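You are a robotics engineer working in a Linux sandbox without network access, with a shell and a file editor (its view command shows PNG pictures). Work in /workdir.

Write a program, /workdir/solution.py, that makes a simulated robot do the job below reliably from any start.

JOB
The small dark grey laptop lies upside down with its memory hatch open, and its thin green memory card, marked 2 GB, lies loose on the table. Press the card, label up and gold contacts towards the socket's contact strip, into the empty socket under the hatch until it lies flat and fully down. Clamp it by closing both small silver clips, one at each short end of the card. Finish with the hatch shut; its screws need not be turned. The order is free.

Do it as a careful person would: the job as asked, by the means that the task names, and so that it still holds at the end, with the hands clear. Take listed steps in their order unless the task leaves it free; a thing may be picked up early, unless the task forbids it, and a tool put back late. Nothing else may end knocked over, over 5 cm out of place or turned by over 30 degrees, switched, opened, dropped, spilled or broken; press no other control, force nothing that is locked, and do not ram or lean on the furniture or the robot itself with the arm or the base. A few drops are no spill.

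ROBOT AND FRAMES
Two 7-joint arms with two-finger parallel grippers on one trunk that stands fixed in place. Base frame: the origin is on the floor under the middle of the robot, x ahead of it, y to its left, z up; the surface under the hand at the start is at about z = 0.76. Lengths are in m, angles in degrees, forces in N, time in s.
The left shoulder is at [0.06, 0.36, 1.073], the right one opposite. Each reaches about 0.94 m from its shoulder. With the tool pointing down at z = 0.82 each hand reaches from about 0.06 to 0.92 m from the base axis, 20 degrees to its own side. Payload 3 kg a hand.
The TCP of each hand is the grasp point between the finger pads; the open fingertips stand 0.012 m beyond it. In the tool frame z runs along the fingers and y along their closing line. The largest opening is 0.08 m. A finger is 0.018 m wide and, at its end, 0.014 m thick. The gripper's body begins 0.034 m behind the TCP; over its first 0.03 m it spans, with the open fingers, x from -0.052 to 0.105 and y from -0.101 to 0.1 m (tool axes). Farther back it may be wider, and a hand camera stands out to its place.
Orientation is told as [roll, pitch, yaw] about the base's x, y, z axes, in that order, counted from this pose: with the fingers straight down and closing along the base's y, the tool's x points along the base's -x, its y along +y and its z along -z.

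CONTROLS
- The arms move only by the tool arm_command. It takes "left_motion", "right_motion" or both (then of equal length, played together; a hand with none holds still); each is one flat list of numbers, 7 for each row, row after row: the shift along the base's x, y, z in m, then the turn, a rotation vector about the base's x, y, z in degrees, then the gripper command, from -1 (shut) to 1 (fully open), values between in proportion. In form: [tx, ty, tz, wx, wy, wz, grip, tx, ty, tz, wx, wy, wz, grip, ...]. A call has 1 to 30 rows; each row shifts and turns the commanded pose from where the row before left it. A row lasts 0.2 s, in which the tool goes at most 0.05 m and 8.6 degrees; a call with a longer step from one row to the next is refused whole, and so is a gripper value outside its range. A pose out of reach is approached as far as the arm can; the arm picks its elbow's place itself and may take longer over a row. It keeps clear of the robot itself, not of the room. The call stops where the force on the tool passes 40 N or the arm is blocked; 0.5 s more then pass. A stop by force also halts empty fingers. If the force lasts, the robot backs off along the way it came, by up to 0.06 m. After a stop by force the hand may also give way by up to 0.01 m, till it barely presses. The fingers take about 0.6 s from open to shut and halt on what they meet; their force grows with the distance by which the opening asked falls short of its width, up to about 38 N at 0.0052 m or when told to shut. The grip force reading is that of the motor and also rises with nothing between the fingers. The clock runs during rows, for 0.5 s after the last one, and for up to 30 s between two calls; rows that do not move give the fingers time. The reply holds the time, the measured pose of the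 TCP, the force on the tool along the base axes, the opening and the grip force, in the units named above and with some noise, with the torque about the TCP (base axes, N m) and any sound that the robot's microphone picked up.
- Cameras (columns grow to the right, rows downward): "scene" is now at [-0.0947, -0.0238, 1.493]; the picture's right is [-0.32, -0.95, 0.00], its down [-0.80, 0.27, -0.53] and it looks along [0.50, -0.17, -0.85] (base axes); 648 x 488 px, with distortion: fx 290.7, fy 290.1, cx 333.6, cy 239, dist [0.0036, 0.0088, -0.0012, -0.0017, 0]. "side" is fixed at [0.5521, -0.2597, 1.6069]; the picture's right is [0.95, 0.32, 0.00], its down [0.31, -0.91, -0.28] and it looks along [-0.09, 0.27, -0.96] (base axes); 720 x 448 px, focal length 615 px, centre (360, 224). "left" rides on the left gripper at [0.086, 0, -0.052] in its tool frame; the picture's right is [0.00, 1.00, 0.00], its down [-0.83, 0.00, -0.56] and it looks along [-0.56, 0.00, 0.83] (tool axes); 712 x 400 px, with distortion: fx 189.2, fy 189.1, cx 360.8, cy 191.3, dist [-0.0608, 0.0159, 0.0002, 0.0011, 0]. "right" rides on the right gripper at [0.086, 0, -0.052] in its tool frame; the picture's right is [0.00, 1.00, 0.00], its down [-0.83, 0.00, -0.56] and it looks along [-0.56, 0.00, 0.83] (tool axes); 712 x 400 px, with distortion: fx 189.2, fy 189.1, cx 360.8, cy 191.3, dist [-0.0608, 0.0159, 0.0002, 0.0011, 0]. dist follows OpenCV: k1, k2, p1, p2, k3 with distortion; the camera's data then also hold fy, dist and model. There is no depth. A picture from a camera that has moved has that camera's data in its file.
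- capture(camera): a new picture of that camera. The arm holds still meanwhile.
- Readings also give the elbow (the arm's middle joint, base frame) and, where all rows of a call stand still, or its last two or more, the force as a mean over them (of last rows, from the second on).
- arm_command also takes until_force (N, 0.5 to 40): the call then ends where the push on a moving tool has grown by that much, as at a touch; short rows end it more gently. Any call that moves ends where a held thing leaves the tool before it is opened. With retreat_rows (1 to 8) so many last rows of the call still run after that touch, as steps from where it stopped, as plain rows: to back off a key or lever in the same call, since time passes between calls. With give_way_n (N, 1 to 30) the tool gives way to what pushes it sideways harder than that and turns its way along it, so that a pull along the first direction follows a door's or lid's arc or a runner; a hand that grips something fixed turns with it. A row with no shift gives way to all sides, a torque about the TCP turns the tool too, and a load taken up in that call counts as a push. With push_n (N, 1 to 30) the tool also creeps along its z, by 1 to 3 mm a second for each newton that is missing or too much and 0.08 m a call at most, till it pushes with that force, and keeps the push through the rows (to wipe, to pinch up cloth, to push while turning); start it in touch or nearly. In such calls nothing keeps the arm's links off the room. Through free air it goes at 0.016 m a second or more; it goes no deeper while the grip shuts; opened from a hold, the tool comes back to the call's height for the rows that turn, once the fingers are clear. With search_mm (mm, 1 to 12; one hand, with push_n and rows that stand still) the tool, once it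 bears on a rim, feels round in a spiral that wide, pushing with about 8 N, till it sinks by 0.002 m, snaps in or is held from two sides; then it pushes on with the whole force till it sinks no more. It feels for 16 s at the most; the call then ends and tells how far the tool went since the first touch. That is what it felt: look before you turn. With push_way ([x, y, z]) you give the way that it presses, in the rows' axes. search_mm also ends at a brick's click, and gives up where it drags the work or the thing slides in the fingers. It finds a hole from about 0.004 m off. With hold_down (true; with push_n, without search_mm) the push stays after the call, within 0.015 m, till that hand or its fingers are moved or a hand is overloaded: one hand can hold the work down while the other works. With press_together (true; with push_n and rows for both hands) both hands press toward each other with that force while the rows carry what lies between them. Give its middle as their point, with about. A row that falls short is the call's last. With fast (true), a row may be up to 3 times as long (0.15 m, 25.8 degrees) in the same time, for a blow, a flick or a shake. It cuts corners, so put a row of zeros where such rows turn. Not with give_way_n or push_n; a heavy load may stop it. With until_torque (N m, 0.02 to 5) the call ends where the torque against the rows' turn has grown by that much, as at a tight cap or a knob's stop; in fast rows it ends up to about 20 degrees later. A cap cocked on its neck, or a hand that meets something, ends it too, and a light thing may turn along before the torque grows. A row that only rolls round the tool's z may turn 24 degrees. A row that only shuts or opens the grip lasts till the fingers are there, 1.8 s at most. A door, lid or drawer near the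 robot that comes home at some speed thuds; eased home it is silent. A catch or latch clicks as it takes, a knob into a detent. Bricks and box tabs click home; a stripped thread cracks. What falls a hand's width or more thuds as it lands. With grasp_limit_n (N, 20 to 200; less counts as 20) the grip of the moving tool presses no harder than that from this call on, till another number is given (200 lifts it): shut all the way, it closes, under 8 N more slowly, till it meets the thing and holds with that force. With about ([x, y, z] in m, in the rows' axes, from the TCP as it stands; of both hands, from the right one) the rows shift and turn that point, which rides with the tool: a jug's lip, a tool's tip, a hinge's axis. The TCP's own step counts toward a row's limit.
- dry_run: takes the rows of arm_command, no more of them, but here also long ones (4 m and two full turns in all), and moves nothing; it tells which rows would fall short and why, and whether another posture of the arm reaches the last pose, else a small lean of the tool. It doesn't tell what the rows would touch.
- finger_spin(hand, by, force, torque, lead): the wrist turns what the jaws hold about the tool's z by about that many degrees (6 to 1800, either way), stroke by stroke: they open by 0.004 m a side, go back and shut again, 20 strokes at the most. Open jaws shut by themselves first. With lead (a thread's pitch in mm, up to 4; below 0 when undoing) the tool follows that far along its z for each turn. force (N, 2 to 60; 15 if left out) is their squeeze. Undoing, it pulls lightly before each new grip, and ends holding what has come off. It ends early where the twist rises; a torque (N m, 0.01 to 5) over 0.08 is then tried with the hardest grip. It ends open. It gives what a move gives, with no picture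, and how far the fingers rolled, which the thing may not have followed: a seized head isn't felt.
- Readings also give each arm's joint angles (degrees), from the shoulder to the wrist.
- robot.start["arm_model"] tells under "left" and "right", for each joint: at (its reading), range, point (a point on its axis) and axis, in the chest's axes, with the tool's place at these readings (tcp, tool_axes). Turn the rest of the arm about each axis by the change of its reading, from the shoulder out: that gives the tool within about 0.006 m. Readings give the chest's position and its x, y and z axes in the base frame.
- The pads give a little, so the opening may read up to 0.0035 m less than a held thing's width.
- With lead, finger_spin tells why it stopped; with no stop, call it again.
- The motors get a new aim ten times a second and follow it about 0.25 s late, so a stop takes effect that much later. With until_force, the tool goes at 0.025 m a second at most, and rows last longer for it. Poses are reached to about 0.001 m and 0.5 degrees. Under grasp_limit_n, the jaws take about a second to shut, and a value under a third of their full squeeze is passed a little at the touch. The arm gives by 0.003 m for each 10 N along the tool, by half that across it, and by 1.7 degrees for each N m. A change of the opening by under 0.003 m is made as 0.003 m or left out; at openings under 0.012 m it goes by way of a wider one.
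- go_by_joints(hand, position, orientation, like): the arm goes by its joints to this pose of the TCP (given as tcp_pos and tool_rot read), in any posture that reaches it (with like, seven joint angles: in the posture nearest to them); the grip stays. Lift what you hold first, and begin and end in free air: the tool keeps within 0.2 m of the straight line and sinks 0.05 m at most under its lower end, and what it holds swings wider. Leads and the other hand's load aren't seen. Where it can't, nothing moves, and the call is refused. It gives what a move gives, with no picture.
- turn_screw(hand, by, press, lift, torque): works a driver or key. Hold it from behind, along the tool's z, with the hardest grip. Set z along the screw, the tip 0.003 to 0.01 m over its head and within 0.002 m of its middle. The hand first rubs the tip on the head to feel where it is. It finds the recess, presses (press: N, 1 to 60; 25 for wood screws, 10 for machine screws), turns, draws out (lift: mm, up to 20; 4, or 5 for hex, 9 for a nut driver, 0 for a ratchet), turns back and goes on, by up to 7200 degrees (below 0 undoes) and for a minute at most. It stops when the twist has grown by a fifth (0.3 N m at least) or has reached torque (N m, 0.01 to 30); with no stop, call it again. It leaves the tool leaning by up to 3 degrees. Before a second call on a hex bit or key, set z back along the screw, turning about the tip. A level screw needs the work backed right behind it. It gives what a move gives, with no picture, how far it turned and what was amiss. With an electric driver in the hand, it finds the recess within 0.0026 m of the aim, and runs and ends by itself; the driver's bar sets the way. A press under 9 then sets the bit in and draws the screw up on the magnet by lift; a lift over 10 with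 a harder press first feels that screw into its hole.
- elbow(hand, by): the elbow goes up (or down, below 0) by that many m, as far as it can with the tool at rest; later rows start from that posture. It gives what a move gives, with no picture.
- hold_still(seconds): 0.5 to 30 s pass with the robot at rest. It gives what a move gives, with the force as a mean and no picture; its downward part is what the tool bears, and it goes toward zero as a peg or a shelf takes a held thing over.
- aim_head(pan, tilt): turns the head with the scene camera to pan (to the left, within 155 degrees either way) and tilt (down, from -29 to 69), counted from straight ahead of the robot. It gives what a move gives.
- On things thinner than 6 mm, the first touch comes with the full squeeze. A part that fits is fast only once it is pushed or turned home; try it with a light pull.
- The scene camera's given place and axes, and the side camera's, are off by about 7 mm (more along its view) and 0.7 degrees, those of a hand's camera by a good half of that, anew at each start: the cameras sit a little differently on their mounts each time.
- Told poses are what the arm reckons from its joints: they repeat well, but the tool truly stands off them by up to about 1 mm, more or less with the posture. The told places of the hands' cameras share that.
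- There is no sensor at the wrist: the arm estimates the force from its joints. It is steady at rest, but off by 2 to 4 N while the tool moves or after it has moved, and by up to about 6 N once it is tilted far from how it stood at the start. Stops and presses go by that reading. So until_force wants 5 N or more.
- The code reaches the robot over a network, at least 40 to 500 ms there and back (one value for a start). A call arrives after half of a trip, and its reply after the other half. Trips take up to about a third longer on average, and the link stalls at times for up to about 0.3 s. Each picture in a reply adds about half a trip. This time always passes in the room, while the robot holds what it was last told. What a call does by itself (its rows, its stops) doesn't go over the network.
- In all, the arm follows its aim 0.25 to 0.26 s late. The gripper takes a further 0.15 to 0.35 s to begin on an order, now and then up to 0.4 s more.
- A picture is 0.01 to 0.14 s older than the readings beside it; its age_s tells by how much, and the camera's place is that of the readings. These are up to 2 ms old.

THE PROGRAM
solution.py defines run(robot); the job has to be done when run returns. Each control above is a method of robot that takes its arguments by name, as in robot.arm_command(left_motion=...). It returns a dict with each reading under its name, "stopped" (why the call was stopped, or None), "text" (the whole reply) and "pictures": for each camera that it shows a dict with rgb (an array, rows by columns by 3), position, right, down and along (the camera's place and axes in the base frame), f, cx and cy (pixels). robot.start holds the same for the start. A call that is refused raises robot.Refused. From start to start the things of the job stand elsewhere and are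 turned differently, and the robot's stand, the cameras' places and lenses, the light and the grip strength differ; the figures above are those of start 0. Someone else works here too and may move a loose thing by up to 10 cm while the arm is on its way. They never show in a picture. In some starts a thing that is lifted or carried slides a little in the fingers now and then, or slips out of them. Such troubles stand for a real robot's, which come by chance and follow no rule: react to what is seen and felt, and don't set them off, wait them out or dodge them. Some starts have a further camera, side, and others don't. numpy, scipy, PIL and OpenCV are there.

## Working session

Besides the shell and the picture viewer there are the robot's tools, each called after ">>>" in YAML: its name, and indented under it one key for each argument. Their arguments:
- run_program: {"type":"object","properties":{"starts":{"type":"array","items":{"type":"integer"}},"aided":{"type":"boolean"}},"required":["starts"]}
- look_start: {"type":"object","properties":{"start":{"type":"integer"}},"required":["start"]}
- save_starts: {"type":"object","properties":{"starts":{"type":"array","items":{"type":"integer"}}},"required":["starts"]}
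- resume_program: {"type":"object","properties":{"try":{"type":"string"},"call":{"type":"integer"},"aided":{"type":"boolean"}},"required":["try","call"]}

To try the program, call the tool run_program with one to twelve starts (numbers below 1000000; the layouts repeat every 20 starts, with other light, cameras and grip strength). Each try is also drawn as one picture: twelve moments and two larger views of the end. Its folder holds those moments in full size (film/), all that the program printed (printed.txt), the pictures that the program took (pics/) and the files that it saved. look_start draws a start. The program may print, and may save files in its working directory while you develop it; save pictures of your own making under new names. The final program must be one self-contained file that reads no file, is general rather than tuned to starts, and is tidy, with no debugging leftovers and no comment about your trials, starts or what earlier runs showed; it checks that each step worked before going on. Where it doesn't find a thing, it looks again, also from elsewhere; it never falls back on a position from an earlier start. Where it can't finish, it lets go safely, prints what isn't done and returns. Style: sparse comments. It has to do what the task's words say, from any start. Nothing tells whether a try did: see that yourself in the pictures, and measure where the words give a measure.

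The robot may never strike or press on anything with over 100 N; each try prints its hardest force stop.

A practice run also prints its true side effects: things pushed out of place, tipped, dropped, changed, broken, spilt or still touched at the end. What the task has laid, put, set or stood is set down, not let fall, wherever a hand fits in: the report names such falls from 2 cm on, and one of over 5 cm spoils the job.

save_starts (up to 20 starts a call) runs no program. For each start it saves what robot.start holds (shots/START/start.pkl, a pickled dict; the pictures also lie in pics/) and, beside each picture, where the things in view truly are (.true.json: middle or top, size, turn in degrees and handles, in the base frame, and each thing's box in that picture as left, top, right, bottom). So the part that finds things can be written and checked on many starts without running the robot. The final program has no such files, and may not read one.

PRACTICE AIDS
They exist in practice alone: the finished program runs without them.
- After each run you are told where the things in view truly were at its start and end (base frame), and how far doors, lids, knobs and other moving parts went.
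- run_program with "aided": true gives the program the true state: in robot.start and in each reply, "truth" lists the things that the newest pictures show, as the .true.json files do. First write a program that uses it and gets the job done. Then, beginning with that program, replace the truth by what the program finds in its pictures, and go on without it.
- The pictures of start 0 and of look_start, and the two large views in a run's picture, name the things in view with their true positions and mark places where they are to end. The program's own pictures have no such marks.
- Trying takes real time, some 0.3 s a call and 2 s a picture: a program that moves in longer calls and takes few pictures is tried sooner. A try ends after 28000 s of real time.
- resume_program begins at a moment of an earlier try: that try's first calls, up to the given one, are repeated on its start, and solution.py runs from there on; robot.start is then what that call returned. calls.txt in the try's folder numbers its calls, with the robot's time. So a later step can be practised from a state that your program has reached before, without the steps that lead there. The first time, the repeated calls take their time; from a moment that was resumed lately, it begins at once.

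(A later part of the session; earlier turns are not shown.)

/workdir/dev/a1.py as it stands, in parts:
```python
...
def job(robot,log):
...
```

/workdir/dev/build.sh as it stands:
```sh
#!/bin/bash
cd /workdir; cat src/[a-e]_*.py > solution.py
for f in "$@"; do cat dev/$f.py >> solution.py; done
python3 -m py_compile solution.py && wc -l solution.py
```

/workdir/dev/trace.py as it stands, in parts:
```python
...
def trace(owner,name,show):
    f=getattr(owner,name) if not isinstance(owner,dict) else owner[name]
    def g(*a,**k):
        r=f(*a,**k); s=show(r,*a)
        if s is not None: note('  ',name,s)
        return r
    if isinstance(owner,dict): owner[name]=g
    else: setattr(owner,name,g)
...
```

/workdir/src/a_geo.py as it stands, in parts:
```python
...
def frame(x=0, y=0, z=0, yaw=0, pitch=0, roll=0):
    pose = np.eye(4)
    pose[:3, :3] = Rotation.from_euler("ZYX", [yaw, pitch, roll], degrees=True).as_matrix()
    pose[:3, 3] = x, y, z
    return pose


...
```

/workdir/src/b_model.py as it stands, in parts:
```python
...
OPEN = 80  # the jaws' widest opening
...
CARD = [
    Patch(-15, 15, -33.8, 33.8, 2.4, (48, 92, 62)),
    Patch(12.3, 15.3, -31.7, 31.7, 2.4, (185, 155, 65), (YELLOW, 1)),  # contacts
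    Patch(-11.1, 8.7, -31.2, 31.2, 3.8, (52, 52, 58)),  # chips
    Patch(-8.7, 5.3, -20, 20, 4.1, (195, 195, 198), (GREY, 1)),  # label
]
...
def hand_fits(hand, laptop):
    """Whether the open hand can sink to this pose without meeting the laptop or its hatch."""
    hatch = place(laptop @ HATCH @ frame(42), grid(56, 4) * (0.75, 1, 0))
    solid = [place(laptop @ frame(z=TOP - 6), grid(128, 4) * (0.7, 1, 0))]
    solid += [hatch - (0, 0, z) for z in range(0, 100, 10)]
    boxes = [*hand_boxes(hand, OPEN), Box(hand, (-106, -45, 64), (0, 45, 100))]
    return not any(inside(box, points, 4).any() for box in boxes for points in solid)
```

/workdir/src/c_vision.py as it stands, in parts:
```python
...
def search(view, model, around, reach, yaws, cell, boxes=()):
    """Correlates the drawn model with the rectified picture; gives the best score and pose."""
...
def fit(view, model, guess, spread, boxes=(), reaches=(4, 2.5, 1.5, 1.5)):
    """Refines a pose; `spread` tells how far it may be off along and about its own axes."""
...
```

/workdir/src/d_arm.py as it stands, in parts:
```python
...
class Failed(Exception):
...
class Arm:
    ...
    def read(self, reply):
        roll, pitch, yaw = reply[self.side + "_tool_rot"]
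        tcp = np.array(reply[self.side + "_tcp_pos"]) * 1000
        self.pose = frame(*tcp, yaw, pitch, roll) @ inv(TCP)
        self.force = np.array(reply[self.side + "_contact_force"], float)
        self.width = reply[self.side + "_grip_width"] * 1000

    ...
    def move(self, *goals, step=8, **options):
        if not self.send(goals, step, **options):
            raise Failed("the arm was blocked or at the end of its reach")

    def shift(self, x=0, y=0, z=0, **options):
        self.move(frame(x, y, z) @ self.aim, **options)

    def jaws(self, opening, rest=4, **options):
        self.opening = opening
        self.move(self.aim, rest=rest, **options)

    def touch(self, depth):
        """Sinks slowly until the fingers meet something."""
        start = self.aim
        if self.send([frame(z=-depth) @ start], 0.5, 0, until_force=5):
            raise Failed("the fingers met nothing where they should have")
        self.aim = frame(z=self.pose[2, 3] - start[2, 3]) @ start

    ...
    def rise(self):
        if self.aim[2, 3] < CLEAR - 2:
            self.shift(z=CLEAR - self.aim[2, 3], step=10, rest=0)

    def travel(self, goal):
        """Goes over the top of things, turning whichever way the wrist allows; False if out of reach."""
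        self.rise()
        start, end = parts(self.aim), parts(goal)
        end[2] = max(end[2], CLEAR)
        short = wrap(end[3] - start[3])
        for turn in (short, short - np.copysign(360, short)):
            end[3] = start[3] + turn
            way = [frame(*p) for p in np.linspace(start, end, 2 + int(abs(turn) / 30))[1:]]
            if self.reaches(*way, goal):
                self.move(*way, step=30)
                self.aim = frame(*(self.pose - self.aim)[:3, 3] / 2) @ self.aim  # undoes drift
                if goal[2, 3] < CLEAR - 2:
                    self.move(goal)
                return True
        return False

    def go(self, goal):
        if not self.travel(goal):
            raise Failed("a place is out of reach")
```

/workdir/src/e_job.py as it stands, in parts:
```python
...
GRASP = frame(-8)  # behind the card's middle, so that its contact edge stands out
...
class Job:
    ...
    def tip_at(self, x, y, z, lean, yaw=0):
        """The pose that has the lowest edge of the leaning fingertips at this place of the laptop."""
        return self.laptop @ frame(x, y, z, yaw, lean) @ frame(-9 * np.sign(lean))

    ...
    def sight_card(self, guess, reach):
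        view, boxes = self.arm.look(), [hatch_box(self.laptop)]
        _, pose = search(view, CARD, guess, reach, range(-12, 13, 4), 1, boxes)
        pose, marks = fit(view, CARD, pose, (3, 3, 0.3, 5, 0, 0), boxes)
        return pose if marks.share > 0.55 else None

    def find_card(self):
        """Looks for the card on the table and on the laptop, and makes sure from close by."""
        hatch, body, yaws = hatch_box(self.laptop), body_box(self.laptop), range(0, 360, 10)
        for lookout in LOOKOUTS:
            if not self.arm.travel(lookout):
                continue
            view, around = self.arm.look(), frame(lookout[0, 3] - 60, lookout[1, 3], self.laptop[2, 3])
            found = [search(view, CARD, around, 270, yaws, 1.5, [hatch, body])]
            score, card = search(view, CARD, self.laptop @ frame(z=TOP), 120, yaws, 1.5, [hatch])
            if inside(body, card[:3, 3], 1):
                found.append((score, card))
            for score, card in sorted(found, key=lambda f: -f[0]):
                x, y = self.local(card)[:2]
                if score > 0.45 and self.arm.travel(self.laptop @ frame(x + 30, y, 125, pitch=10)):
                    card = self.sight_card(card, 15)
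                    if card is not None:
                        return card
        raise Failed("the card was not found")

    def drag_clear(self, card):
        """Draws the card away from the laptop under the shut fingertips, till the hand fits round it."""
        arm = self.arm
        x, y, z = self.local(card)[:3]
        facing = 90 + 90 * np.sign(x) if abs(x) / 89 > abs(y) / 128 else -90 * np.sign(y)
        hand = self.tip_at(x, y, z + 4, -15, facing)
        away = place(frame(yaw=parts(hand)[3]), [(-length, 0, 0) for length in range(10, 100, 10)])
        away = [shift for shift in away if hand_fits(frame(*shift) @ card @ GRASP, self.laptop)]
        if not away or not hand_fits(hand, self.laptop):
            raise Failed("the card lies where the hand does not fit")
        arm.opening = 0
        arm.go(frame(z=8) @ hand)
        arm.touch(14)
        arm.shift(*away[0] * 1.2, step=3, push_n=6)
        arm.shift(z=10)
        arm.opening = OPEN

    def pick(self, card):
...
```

```bash
cd /workdir && for s in 408 409 410 411 412 413 414 415; do echo "== $s"; sed 's/  */ /g' runs/036_start$s/verbose.txt | grep -E "^ inspect|FAILED|carry_low (T|F)|drag_clear|reaches" | head -12 | cut -c1-130; done; echo; sed 's/  */ /g' runs/036_start410/verbose.txt | grep -A16 "FAILED injected" | cut -c1-130; echo;  sed 's/  */ /g' runs/036_start410/verbose.txt | grep -A24 "drag_clear" | tail -22| cut -c1-130
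```

```text
== 408
FAILED injected in carry
 carry_low True
 inspect [-0.72 0.35 0.53 -0.36 0.71 -0.42]
 inspect [-1.01 -0.02 0.76 -0.47 0.48 -0.64]
 inspect [-1.07 -0.04 0.85 -0.35 0.36 -0.52]
 inspect [-0.79 0.02 0.55 -0.53 0.48 -0.68]
== 409
FAILED injected in carry
 carry_low False
 inspect [-0.49 0.59 -0.5 -0.78 -3.17 -0.04]
 inspect [-0.41 0.02 0.12 -0.48 -0.59 -0.3 ]
 inspect [-0.39 0.07 0.14 -0.47 -0.57 -0.17]
 inspect [-0.36 0.03 -0.05 -0.27 -1.43 0.4 ]
 inspect [-0.35 0.06 0. -0.41 -0.56 0.06]
== 410
FAILED injected in carry
 t105.8 drag_clear [ 69.25 -157.03 124.79 89.97 -14.8 -0. ] F [ 0.9 -0.5 -0.8] w0.0 
 t109.3 drag_clear [ 69.65 -156.31 14.39 89.97 -14.9 -0. ] F [ 0.3 0.8 -0.8] w0.0 
 t114.1 drag_clear [ 70.13 -156.93 6.09 89.97 -14.8 0.1 ] F [0. 0. 1.1] w0.0 stopped in row 21 (left hand): touch
 t116.5 drag_clear [ 69.3 -177.95 6.08 89.97 -14.7 -0.3 ] F [1.7 2.8 7.3] w0.0 
FAILED the arm was blocked or at the end of its reach in move
 reaches NO [ 99.97 -181.17 125. 0. 10. 0. ]
 reaches NO [ 99.97 -181.17 125. 0. 10. 0. ]
 reaches NO [ 100.97 -181.17 125. 0. 10. 0. ]
 reaches NO [ 100.97 -181.17 125. 0. 10. 0. ]
 reaches NO [ 100.48 -183.17 125. 0. 10. 0. ]
 reaches NO [ 100.48 -183.17 125. 0. 10. 0. ]
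== 411
FAILED injected in carry
 t107.7 drag_clear [ 73.51 -143.64 123.99 90.26 -15.1 -0.3 ] F [-1.2 0.1 0.4] w0.3 
 t111.3 drag_clear [ 74.35 -144.52 23.82 90.26 -15.7 -0.5 ] F [-7.4 -2.1 27.7] w0.3 
 t112.9 drag_clear [ 74.53 -144.79 24.2 90.16 -15.4 -0.4 ] F [-3. -0.4 4.6] w0.1 stopped in row 5 (right hand): touch
 t117.8 drag_clear [ 73.89 -197.18 6.17 90.16 -14.9 -0.3 ] F [-4.4 5.2 9.2] w0.3 
 t119.0 drag_clear [ 73.49 -197.98 12.87 90.16 -14.9 -0.3 ] F [-2.3 1.9 -1.1] w0.3 
 t131.8 drag_clear [ 101.2 -169.97 119.85 0.26 9.9 -0.3 ] F [-2.4 1.1 -2. ] w47.9 
 t135.9 drag_clear [ 71.25 -163.23 119.69 90.26 -15.1 -0.4 ] F [-2.1 1.2 0.2] w0.0 
 t139.5 drag_clear [ 72.14 -162.74 11.39 90.16 -15.1 -0.3 ] F [-2.7 2.3 1. ] w0.0 
 t143.2 drag_clear [ 72.14 -163.24 6.39 90.16 -15.1 -0.3 ] F [-3. 1.8 0.7] w0.0 stopped in row 16 (right hand): touch
 t146.5 drag_clear [ 73.23 -196.32 6.19 90.36 -15.2 -0.5 ] F [-1.2 5.7 9.9] w0.0 
 t147.7 drag_clear [ 71.54 -197.79 11.9 90.26 -15.3 -0.1 ] F [-2.4 2.5 -0.8] w0.0 
== 412
FAILED injected in carry
 carry_low True
 inspect [-1.05 0.13 0.31 -0.2 -2.06 -0.27]
 inspect [-0.86 0.17 0.64 -0.87 0.35 -0.6 ]
 inspect [-0.8 0.19 0.55 -0.7 0.01 -0.56]
 inspect [-0.99 -0.06 0.97 -1.38 0.37 -1.62]
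== 413
FAILED injected in carry
 carry_low True
 inspect [-1.09 0.3 0.97 -0.02 0.17 0.19]
 inspect [-1.31 0.02 1.18 -0.42 0.1 -0.08]
 inspect [-1.3 -0. 1.22 -0.11 0.06 0.19]
 inspect [-1.17 0.15 1.13 -0.04 -0.2 0.26]
== 414
FAILED injected in carry
 inspect [10.73 -0.13 3.11 3.99 -1.63 0.15]
 inspect [ 3.82 -0.73 2.74 7.03 -5.48 -3. ]
 inspect [ 0.67 -0.54 2.02 5.53 -3.36 -2.29]
 inspect [-0.62 -0.67 1.94 4.31 -0.99 -1.76]
 inspect [-2.16 -0.34 0.28 3.11 -2.04 1.88]
FAILED the card does not go down in its socket in press_home
 inspect [-0.04 -0.01 -0.05 0.21 -1.51 1.19]
 inspect [ 0.18 -0.05 -0.38 -0.18 -1.74 1.1 ]
 inspect [-0.1 0.04 -0.01 -0.23 -1.21 0.29]
== 415
FAILED injected in carry
 reaches NO [ 235.87 -137.72 125. -0. 10. 0. ]
 reaches NO [ 235.87 -137.72 125. -0. 10. 0. ]
FAILED the card has moved in pick
 reaches NO [ 234.26 -137.68 125. -0. 10. -0. ]
 reaches NO [ 234.26 -137.68 125. -0. 10. -0. ]
FAILED the card was not found in find_card
FAILED the card was not found in find_card
 reaches NO [ 272.26 -131.52 125. 0. 10. 0. ]
 reaches NO [ 272.26 -131.52 125. 0. 10. 0. ]
FAILED the card was not found in find_card

FAILED injected in carry
 t89.3 find_laptop [ 58.97 -165.09 124.49 -0.02 -0. -0.1 ] F [-0.3 -0.5 -1.1] w79.9 
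 t91.5 find_laptop [-32.56 -50.1 258.99 -0.12 14.8 -0.3 ] F [-0.1 1. 0.3] w79.9 
 look 14 find_laptop [-32.56 -50.1 258.99 -0.12 14.8 -0.3 ] w79.9 small laptop [0.57, 0.05, 0.773] y90.0 t0 | hatch 118.2 | module
 search laptop 0.76 [-1.08 -1.65 -0. -0.02 -0. 0. ]
 t95.4 find_laptop [ 24.69 -0.33 124.13 -0.1 25.2 -0.2 ] F [-0.7 0.3 -0.8] w79.9 
 look 15 find_laptop [ 24.69 -0.33 124.13 -0.1 25.2 -0.2 ] w79.9 small laptop [0.57, 0.05, 0.773] y90.0 t0 | left clip 65.0 | righ
 fit laptop share 0.91 n134 [ 1.06 1.35 -0. 0.03 0. -0. ]
 t97.5 find_card [-31.92 -49.71 259.5 -0.03 15.1 0.1 ] F [ 1.2 0.5 -1.5] w79.9 
 look 16 find_card [-31.92 -49.71 259.5 -0.03 15.1 0.1 ] w79.9 small laptop [0.57, 0.05, 0.773] y90.0 t0 | hatch 118.2 | module [0
 search card 0.69 [ 67.84 -164.89 -0. -0.03 -0. 0. ]
 search card 0.39 [ 27. -18. 26. -0. 0. 0.]
 t101.5 find_card [ 97.04 -164.93 124.37 -0.03 10.1 -0.1 ] F [-1. 0.4 -1.3] w79.9 
 look 17 sight_card [ 97.04 -164.93 124.37 -0.03 10.1 -0.1 ] w79.9 small laptop [0.57, 0.05, 0.773] y90.0 t0 | left clip 65.0 | ri
 search card 0.76 [ 68.84 -165.89 -0. -0.03 -0. 0. ]
 fit card share 0.98 n82 [ 69.24 -165.45 -0.05 0.2 -0. 0. ]
 t105.8 drag_clear [ 69.25 -157.03 124.79 89.97 -14.8 -0. ] F [ 0.9 -0.5 -0.8] w0.0 

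 t123.5 find_laptop [-30.71 -49.26 254.88 0.07 14.6 0.4 ] F [ 1.2 0.1 -0.8] w79.9 
 look 18 find_laptop [-30.71 -49.26 254.88 0.07 14.6 0.4 ] w79.9 small laptop [0.57, 0.05, 0.773] y90.0 t0 | hatch 118.2 | module 
 search laptop 0.77 [-1.06 -1.35 -0. -0.03 -0. 0. ]
 t127.5 find_laptop [ 25.17 0.27 121.39 0.2 24.8 0.4 ] F [-0.2 0. -1.7] w79.9 
 look 19 find_laptop [ 25.17 0.27 121.39 0.2 24.8 0.4 ] w79.9 small laptop [0.57, 0.05, 0.773] y90.0 t0 | left clip 65.0 | right c
 fit laptop share 0.91 n134 [ 0.84 1.29 -0. -0.1 0. -0. ]
 t129.7 find_card [-30.34 -49.86 258.69 0.5 14.9 0.5 ] F [ 0.9 0.7 -0.6] w79.9 
 look 20 find_card [-30.34 -49.86 258.69 0.5 14.9 0.5 ] w79.9 small laptop [0.57, 0.05, 0.773] y90.0 t0 | hatch 118.2 | module [0.
 search card 0.70 [ 69.97 -181.17 -0. 0.1 -0. 0. ]
 search card 0.39 [ 6. 57. 26. 90. 0. 0.]
 reaches NO [ 99.97 -181.17 125. 0. 10. 0. ]
 reaches NO [ 99.97 -181.17 125. 0. 10. 0. ]
 t133.2 find_card [-150.52 -48.5 258.59 -0. 14.8 0.2 ] F [ 0.5 0.1 -1.1] w79.9 
 look 21 find_card [-150.52 -48.5 258.59 -0. 14.8 0.2 ] w79.9 small laptop [0.57, 0.05, 0.773] y90.0 t0 | hatch 118.2 | module [0.
 search card 0.39 [-166.03 113.92 0. 90.1 -0. -0. ]
 search card 0.41 [ 24. -18. 26. -0. 0. 0.]
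 t137.4 find_card [ 69.16 -49.33 259.59 -0. 14.9 0.2 ] F [ 0. -0.6 -0.4] w79.9 
 look 22 find_card [ 69.16 -49.33 259.59 -0. 14.9 0.2 ] w79.9 small laptop [0.57, 0.05, 0.773] y90.0 t0 | hatch 118.2 | module [0.
 search card 0.72 [ 70.97 -181.17 -0. 0.1 -0. 0. ]
 search card 0.41 [ 4.5 57. 26. 90. 0. 0. ]
 reaches NO [ 100.97 -181.17 125. 0. 10. 0. ]
 reaches NO [ 100.97 -181.17 125. 0. 10. 0. ]
```

```bash
cd /workdir && sed 's/  */ /g' runs/036_start409/verbose.txt | grep -B4 -A3 "carry_low F" | cut -c1-170;  for s in 408 412 413; do sed 's/  */ /g' runs/036_start$s/verbose.txt | grep -B5 -A26 "carry_low T" | grep -v "fit card\|look"| cut -c1-120; done; sed 's/  */ /g' runs/036_start415/verbose.txt | grep -A34 "FAILED injected" | grep -v "^ t"| cut -c1-130
```

```text
 fit card share 0.98 n84 [ -30.89 -205.27 -0.02 0.24 -0.2 0. ]
 in_hand [ 7.71 0.22 -0.51 -0.02 -0. 0. ]
 look 21 carry_low [-119.48 -500.96 349.76 0.06 -0.1 -0.2 ] w80.0 small laptop [0.57, 0.05, 0.773] y90.0 t0 | left clip 65.0 | hatch 118.2 | module [0.54, -0.155, 0.762] 
 search laptop 0.27 [18. 21. 0. 30. 0. 0.]
 carry_low False
 t137.2 lay_in [ -38.58 -205.01 125.46 0.26 0.2 0.1 ] F [-2.1 0.7 0.1] w66.6 
 t139.9 lay_in [ 9.78 0.44 130.98 0.36 24.9 0.2 ] F [-2.5 -0.9 0.6] w66.6 
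 look 22 recheck [ 9.78 0.44 130.98 0.36 24.9 0.2 ] w66.6 small laptop [0.57, 0.05, 0.773] y90.0 t0 | right clip 65.0 | hatch 118.2 | module [0.588, 0.051, 0.889] y90.0 t
 in_hand [ 7.22 0.33 -0.56 -0.04 -0. 0. ]
 search laptop 0.66 [-6. 9. -0. -0. 0. 0.]
 t121.8 carry_low [-163.4 -59.5 37.47 0.14 0.2 -0.3 ] F [-0.6 -0.5 -0.4] w66.7 
 t127.4 carry_low [58.68 0.52 37.67 -0.06 0.1 -0.1 ] F [ 0.1 -1.5 -0.9] w66.7 
 carry_low True
 in_hand [ 7.8 0.45 -0.96 -0.01 -0.35 0.01]
 fit laptop share 0.85 n141 [ 0.45 -0.15 0. 0.03 0. 0. ]
 t130.2 lay_in [19.31 -0.62 44.83 -0.09 25.4 -0. ] F [-0.8 0.3 0. ] w66.7 
 in_hand [ 7.72 0.66 -0.7 0.03 -1.57 0.08]
 fit laptop share 0.84 n73 [-0.26 0.41 -0. -0.12 0. -0. ]
 t131.9 lay_in [-5.69 -0.69 43.56 0.03 26.8 -0.1 ] F [-0.5 1.5 1.4] w66.7 
 in_hand [ 7.36 0.4 -0.74 0.03 -0.92 0.06]
 fit laptop share 0.86 n92 [ 0.28 -0. 0. 0.24 -0. 0. ]
 t133.3 lay_in [-0.64 0.95 38.01 1.19 26.1 3.1 ] F [-1.9 0.4 -0.6] w66.7 
 t135.5 lay_in [-0.84 0.95 33.31 1.19 26.1 3.1 ] F [-1.4 0.7 -0.1] w66.7 
 t137.5 lay_in [-0.15 -1.74 33.51 1.29 26.1 3.2 ] F [-0.4 3.3 -0.7] w66.7 
 t139.3 lay_in [-0.63 -2.29 30.88 -0.01 26. -0. ] F [-1.7 1.2 0.4] w66.7 
 in_hand [ 7.11 0.47 -0.65 0.04 -1.4 0.06]
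 fit laptop share 0.84 n96 [-0.25 -1.02 0. -0.12 0. 0. ]
 t142.5 lay_in [ 3.41 -0.27 31.14 0.02 26.6 -0. ] F [-6. 0.1 0. ] w66.7 
 t144.7 lay_in [ 4.41 -0.07 30.94 0.02 26.6 -0. ] F [-3.6 0.2 -0.6] w71.5 
 t146.3 slide [ 8.31 -0.68 45.24 0.02 26.6 -0. ] F [-2.8 0.4 -1.6] w71.5 
 t148.1 inspect [ 4.04 0.08 47.41 -0.08 20.2 -0.3 ] F [-2.2 -0.6 0.4] w79.6 
 in_hand [ 8.24 0.38 -0.21 0.05 -0. -0. ]
 search laptop 0.49 [ 0. -12. 0. -0. 0. -0.]
 t137.1 carry_low [ 59.47 -90.25 37.67 0.57 0.2 0. ] F [ 1.4 -0.3 -3.8] w66.7 
 t138.8 carry_low [59.69 -0.55 37.77 0.17 0.1 0. ] F [ 0. -0.5 -3.1] w66.7 
 carry_low True
 in_hand [ 7.83 0.45 0. 0.06 -0.2 -0.09]
 fit laptop share 0.82 n141 [-0.08 0.57 0. 0.04 0. -0. ]
 t141.9 lay_in [18.74 -1.22 43.93 0.33 25.4 0.3 ] F [ 0.8 0.7 -2.9] w66.7 
 in_hand [ 8.28 0.04 0.15 0.02 -1.22 -0.09]
 fit laptop share 0.83 n74 [-0.15 -0.3 -0. -0.23 -0. -0. ]
 t144.1 lay_in [-5.94 -0.5 43. 0.36 26.1 0.1 ] F [ 0.7 0.5 -4.3] w66.7 
 in_hand [ 8.32 -0.14 -0.03 -0.05 -1.08 -0.1 ]
 fit laptop share 0.79 n87 [ 0.26 0.04 -0. 0.31 0. -0. ]
 t145.8 lay_in [-1.69 0.55 38.11 1.75 26. 3.6 ] F [-3.4 -3.6 -4.1] w66.7 
 t148.1 lay_in [-1.59 0.43 32.71 1.75 26. 3.5 ] F [ 0.7 -0.6 -3.8] w66.7 
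 t150.2 lay_in [-1.9 -1.96 33.31 1.85 26. 3.6 ] F [-1.2 3.6 -2.6] w66.7 
 t152.1 lay_in [-1.62 -1.92 31.61 0.25 26.2 0.2 ] F [ 0. 0.9 -1.9] w66.7 
 in_hand [ 8.42 0.25 0.06 -0.09 -2.17 -0.09]
 fit laptop share 0.91 n97 [ 0.08 -1.24 -0. -0.1 0. -0. ]
 t155.5 lay_in [ 2.74 -0.49 31.48 0.46 27. 0.3 ] F [ 0.1 -0.3 -2.9] w66.7 
 t157.8 lay_in [ 2.74 -0.47 31.48 0.46 27. 0.4 ] F [ 0.7 -1.2 -2.7] w71.6 
 t159.5 slide [ 7.24 -0.38 45.28 0.46 27. 0.4 ] F [ 0.1 0.1 -2.1] w71.6 
 t161.4 inspect [ 3.95 -0.66 47.81 0.16 20.2 -0.2 ] F [ 0.6 -1.8 -2.3] w79.7 
 in_hand [ 7.46 0.71 -0.2 -0.01 -0. -0. ]
 search laptop 0.48 [-0. 0. 0. -0. 0. 0.]
 t130.1 carry_low [59.91 0.1 37.95 -0.27 -0.1 -0.1 ] F [ 1. 0.7 -1.8] w66.6 
 t131.1 carry_low [59.91 0.1 37.75 0.23 -0.1 -0.1 ] F [ 1.5 0.9 -1.5] w66.6 
 carry_low True
 in_hand [ 7.58 0.58 0.07 0. -0.33 -0.02]
 fit laptop share 0.75 n114 [ 0.28 0.51 0. -0.1 -0. 0. ]
 t134.1 lay_in [19.78 -0.23 43.9 0.03 25.3 -0.1 ] F [-1.6 -1.3 0.1] w66.6 
 in_hand [ 7.74 0.56 -0.24 -0.02 -1.9 -0.08]
 fit laptop share 0.79 n77 [ 0.23 -0.35 0. 0.32 -0. 0. ]
 t135.9 lay_in [-4.77 -1.04 43.1 -0.09 26.4 0.1 ] F [-1.2 -0.5 -0.9] w66.6 
 in_hand [ 7.14 0.74 -0.26 -0.03 -0.66 -0.01]
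 fit laptop share 0.98 n89 [ 0.22 0.3 0. 0.2 -0. 0. ]
 t137.4 lay_in [-0.32 0.51 38.03 1.41 25.5 3.1 ] F [-1.5 -1.2 -1.1] w66.6 
 t139.7 lay_in [-0.92 0.31 33.33 1.31 25.5 3. ] F [-4. -1.8 2.1] w66.6 
 t141.7 lay_in [-0.04 -1.58 32.43 1.51 25.5 3.2 ] F [-2.1 0. 0. ] w66.6 
 t143.4 lay_in [-0.13 -2.13 31.22 0.21 25.5 -0. ] F [0.3 0.2 0.9] w66.6 
 in_hand [ 7.64 0.74 0.1 -0.03 -1.56 -0.01]
 fit laptop share 0.73 n82 [-0.05 -0.81 0. -0.21 -0. 0. ]
 t146.7 lay_in [ 2.95 -0.42 31.01 0.22 26.5 -0. ] F [-3.2 -0.6 -1.3] w66.6 
 t148.9 lay_in [ 4.15 -0.12 31.21 0.22 26.5 -0. ] F [-0.8 -0.6 0.1] w71.7 
 t150.6 slide [ 8.15 -0.44 45.41 0.22 26.5 -0. ] F [-2.3 -1.5 -1.2] w71.7 
 t152.4 inspect [ 5.16 -0.32 47.95 0.32 19.7 -0. ] F [-1. -1.7 0.3] w79.5 
FAILED injected in carry
 look 14 find_laptop [ 70.04 -50.21 260.58 -0.14 15.1 0. ] w79.7 small laptop [0.47, 0.05, 0.773] y90.0 t0 | hatch 118.3 | module 
 search laptop 0.73 [ 1.2 0.64 0. -0.04 -0. 0. ]
 look 15 find_laptop [ 24.77 0.86 126.07 -0.3 24.8 -0.3 ] w79.7 small laptop [0.47, 0.05, 0.773] y90.0 t0 | left clip 65.0 | right
 fit laptop share 0.97 n145 [-1.18 -0.74 -0. 0.13 0. -0. ]
 look 16 find_card [ 69.78 -50.58 261.47 -0.13 14.9 0.2 ] w79.7 small laptop [0.47, 0.05, 0.773] y90.0 t0 | hatch 118.3 | module [
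 search card 0.47 [157.5 148.89 0. 9.87 -0. 0. ]
 search card 0.41 [ 3. 57. 26. 90. 0. 0.]
 look 17 sight_card [187.74 148.78 125.84 -0.03 9.9 -0.2 ] w79.7 small laptop [0.47, 0.05, 0.773] y90.0 t0 | left clip 65.0 | righ
 search card 0.44 [159.3 150.22 0. 9.87 -0. 0. ]
 fit card share 0.32 n33 [156.38 148.44 0.01 10.35 -0. 0. ]
 look 18 find_card [-50.98 -49.57 260.26 -0.13 14.7 -0.1 ] w79.7 small laptop [0.47, 0.05, 0.773] y90.0 t0 | hatch 118.3 | module 
 search card 0.34 [-195.07 115.17 0. 89.87 -0. -0. ]
 search card 0.38 [ 22.5 -19.5 26. 180. 0. 0. ]
 look 19 find_card [170.36 -49.53 259.67 -0.23 15. 0. ] w79.7 small laptop [0.47, 0.05, 0.773] y90.0 t0 | hatch 118.3 | module [0.
 search card 0.45 [ 205.87 -137.72 -0. 179.87 0. -0. ]
 search card 0.43 [-12. 0. 26. 180. 0. 0.]
 reaches NO [ 235.87 -137.72 125. -0. 10. 0. ]
 reaches NO [ 235.87 -137.72 125. -0. 10. 0. ]
 look 20 find_card [ 30.62 149.45 260.27 -0.23 14.9 -0.1 ] w79.7 small laptop [0.47, 0.05, 0.773] y90.0 t0 | hatch 118.3 | module 
 search card 0.47 [155.2 239.4 0. -0.13 -0. 0. ]
 search card 0.37 [ 7.5 -117. 26. -90. 0. 0. ]
 look 21 sight_card [185.28 239.7 124.65 0.17 10.2 -0.1 ] w79.7 small laptop [0.47, 0.05, 0.773] y90.0 t0 | left clip 65.0 | right
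 search card 0.47 [157.21 241.39 0. -4.13 -0. 0. ]
 fit card share 0.58 n49 [158.34 241.98 0.02 -3.18 -0. 0. ]
```

```bash
cd /workdir && python3 - <<'EOF'
import glob,re,numpy as np
sc=[];sh=[];far=[]
for d in glob.glob('runs/03[0245]_start*')+glob.glob('runs/026_*'):
    try: T=open(d+'/verbose.txt').read().split('\n')
    except: continue
    k=0
    for i,l in enumerate(T):
        if 'look' in l and 'sight_card' in l and k<3:
            k+=1; sc.append(float(T[i+1].split()[2])); sh.append(float(T[i+2].split()[3]))
        if 'look' in l and 'find_card' in l and k==0: far.append(float(T[i+1].split()[2]))
print(len(sc),np.sort(sc)[:10],np.sort(sh)[:12],np.sort(far)[:10])
EOF
python3 - <<'EOF'
p='/workdir/src/e_job.py'; s=open(p).read()
s=s.replace("self.laptop @ frame(x + 30, y, 125, pitch=10)","self.laptop @ frame(x, y, 125)")
s=s.replace('''        _, pose = search(view, CARD, guess, reach, range(-12, 13, 4), 1, boxes)
        pose, marks = fit(view, CARD, pose, (3, 3, 0.3, 5, 0, 0), boxes)
        return pose if marks.share > 0.55 else None
''','''        score, pose = search(view, CARD, guess, reach, range(-12, 13, 4), 1, boxes)
        pose, marks = fit(view, CARD, pose, (3, 3, 0.3, 5, 0, 0), boxes)
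        return pose if score + marks.share > 1.15 else None
''')
s=s.replace('''        arm.go(frame(z=8) @ hand)
        arm.touch(14)
        arm.shift(*away[0] * 1.2, step=3, push_n=6)
        arm.shift(z=10)
        arm.opening = OPEN
''','''        arm.go(frame(z=30) @ hand)
        arm.touch(36)
        arm.shift(*away[0] * 1.2, step=3, push_n=6)
        arm.opening = OPEN
''').replace("hand = self.tip_at(x, y, z + 4, -15, facing)","hand = self.tip_at(x, y, z + 4, -15, facing)")
s=s.replace('''        arm.shift(*away[0] * 1.2, step=3, push_n=6)
''','''        arm.shift(*away[0] * 1.2, step=3, push_n=6)
        arm.rise()
''')
open(p,'w').write(s)
p='/workdir/src/d_arm.py'; s=open(p).read()
s=s.replace('''                self.aim = frame(*(self.pose - self.aim)[:3, 3] / 2) @ self.aim  # undoes drift
''','''                drift = (self.pose - self.aim)[:3, 3]  # under 2 mm, half of it is play in the joints
                self.aim = frame(*drift / (2 if norm(drift) < 2 else 1)) @ self.aim
''')
open(p,'w').write(s)
EOF
cat > dev/inj.py <<'EOF'


# ---- development: injected troubles ----
import os
START=int(os.getcwd().split('start')[-1]); KIND,K=START//100,START%100
_carry=Job.carry_low; DONE=[]
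def shove(job,a,b):
    arm=job.idle; L=job.laptop; home=arm.aim; arm.opening=0
    arm.go(L@frame(*a,10)); arm.move(L@frame(*b,10),step=4); arm.move(L@frame(*(np.array(b)+0.15*(np.array(a)-b)),10)); arm.opening=80; arm.go(home)
def carry(self):
    arm=self.arm; L=self.laptop
    if KIND==5 and not DONE:
        DONE.append(1)
        to=[(-112,20,0),(-128,30,35),(-146,-50,173),(-235,70,-60),(-150,140,90),(-125,-20,-85),(-170,60,-140),(-200,-20,20)][K%8]
        goal=L@frame(to[0],to[1],0,to[2])@GRASP
        far=frame(x=-75)@goal if not hand_fits(goal,L) else goal
        arm.go(frame(z=8)@far); arm.touch(14); arm.jaws(80); arm.rise()
        if far is not goal:
            arm.opening=0; arm.go(self.tip_at(to[0]-75,to[1],12,-15)); arm.touch(14); arm.shift(x=75,step=3,push_n=6); arm.rise()
        raise Failed('injected')
    if KIND==6 and K%4<2 and not DONE:
        DONE.append(1); s=1 if self.idle is self.left else -1
        shove(self,(70,s*150),(70,s*(150-[35,90][K%4])))
    return _carry(self)
Job.carry_low=carry
def before(name,k):
    f=getattr(Job,name)
    def g(self):
        if KIND==6 and K%4==k and not DONE:
            DONE.append(1); s=1 if self.idle is self.left else -1
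            a=self.arm; back=a.aim; a.go(frame(400,-s*350,1100)); shove(self,(20,s*150),(20,s*80)); a.go(frame(z=80)@back)
        return f(self)
    setattr(Job,name,g)
before('close_clips',2); before('shut_hatch',3)
trace(Job,'carry_low',lambda r,*_:r)
EOF
dev/build.sh trace inj
```

```text
111 [0.64 0.65 0.65 0.66 0.66 0.67 0.68 0.68 0.68 0.68] [0.7  0.75 0.81 0.85 0.87 0.88 0.88 0.89 0.9  0.9  0.92 0.92] [0.59 0.61 0.67 0.67 0.68 0.68 0.69 0.7  0.7  0.71]
830 solution.py
```

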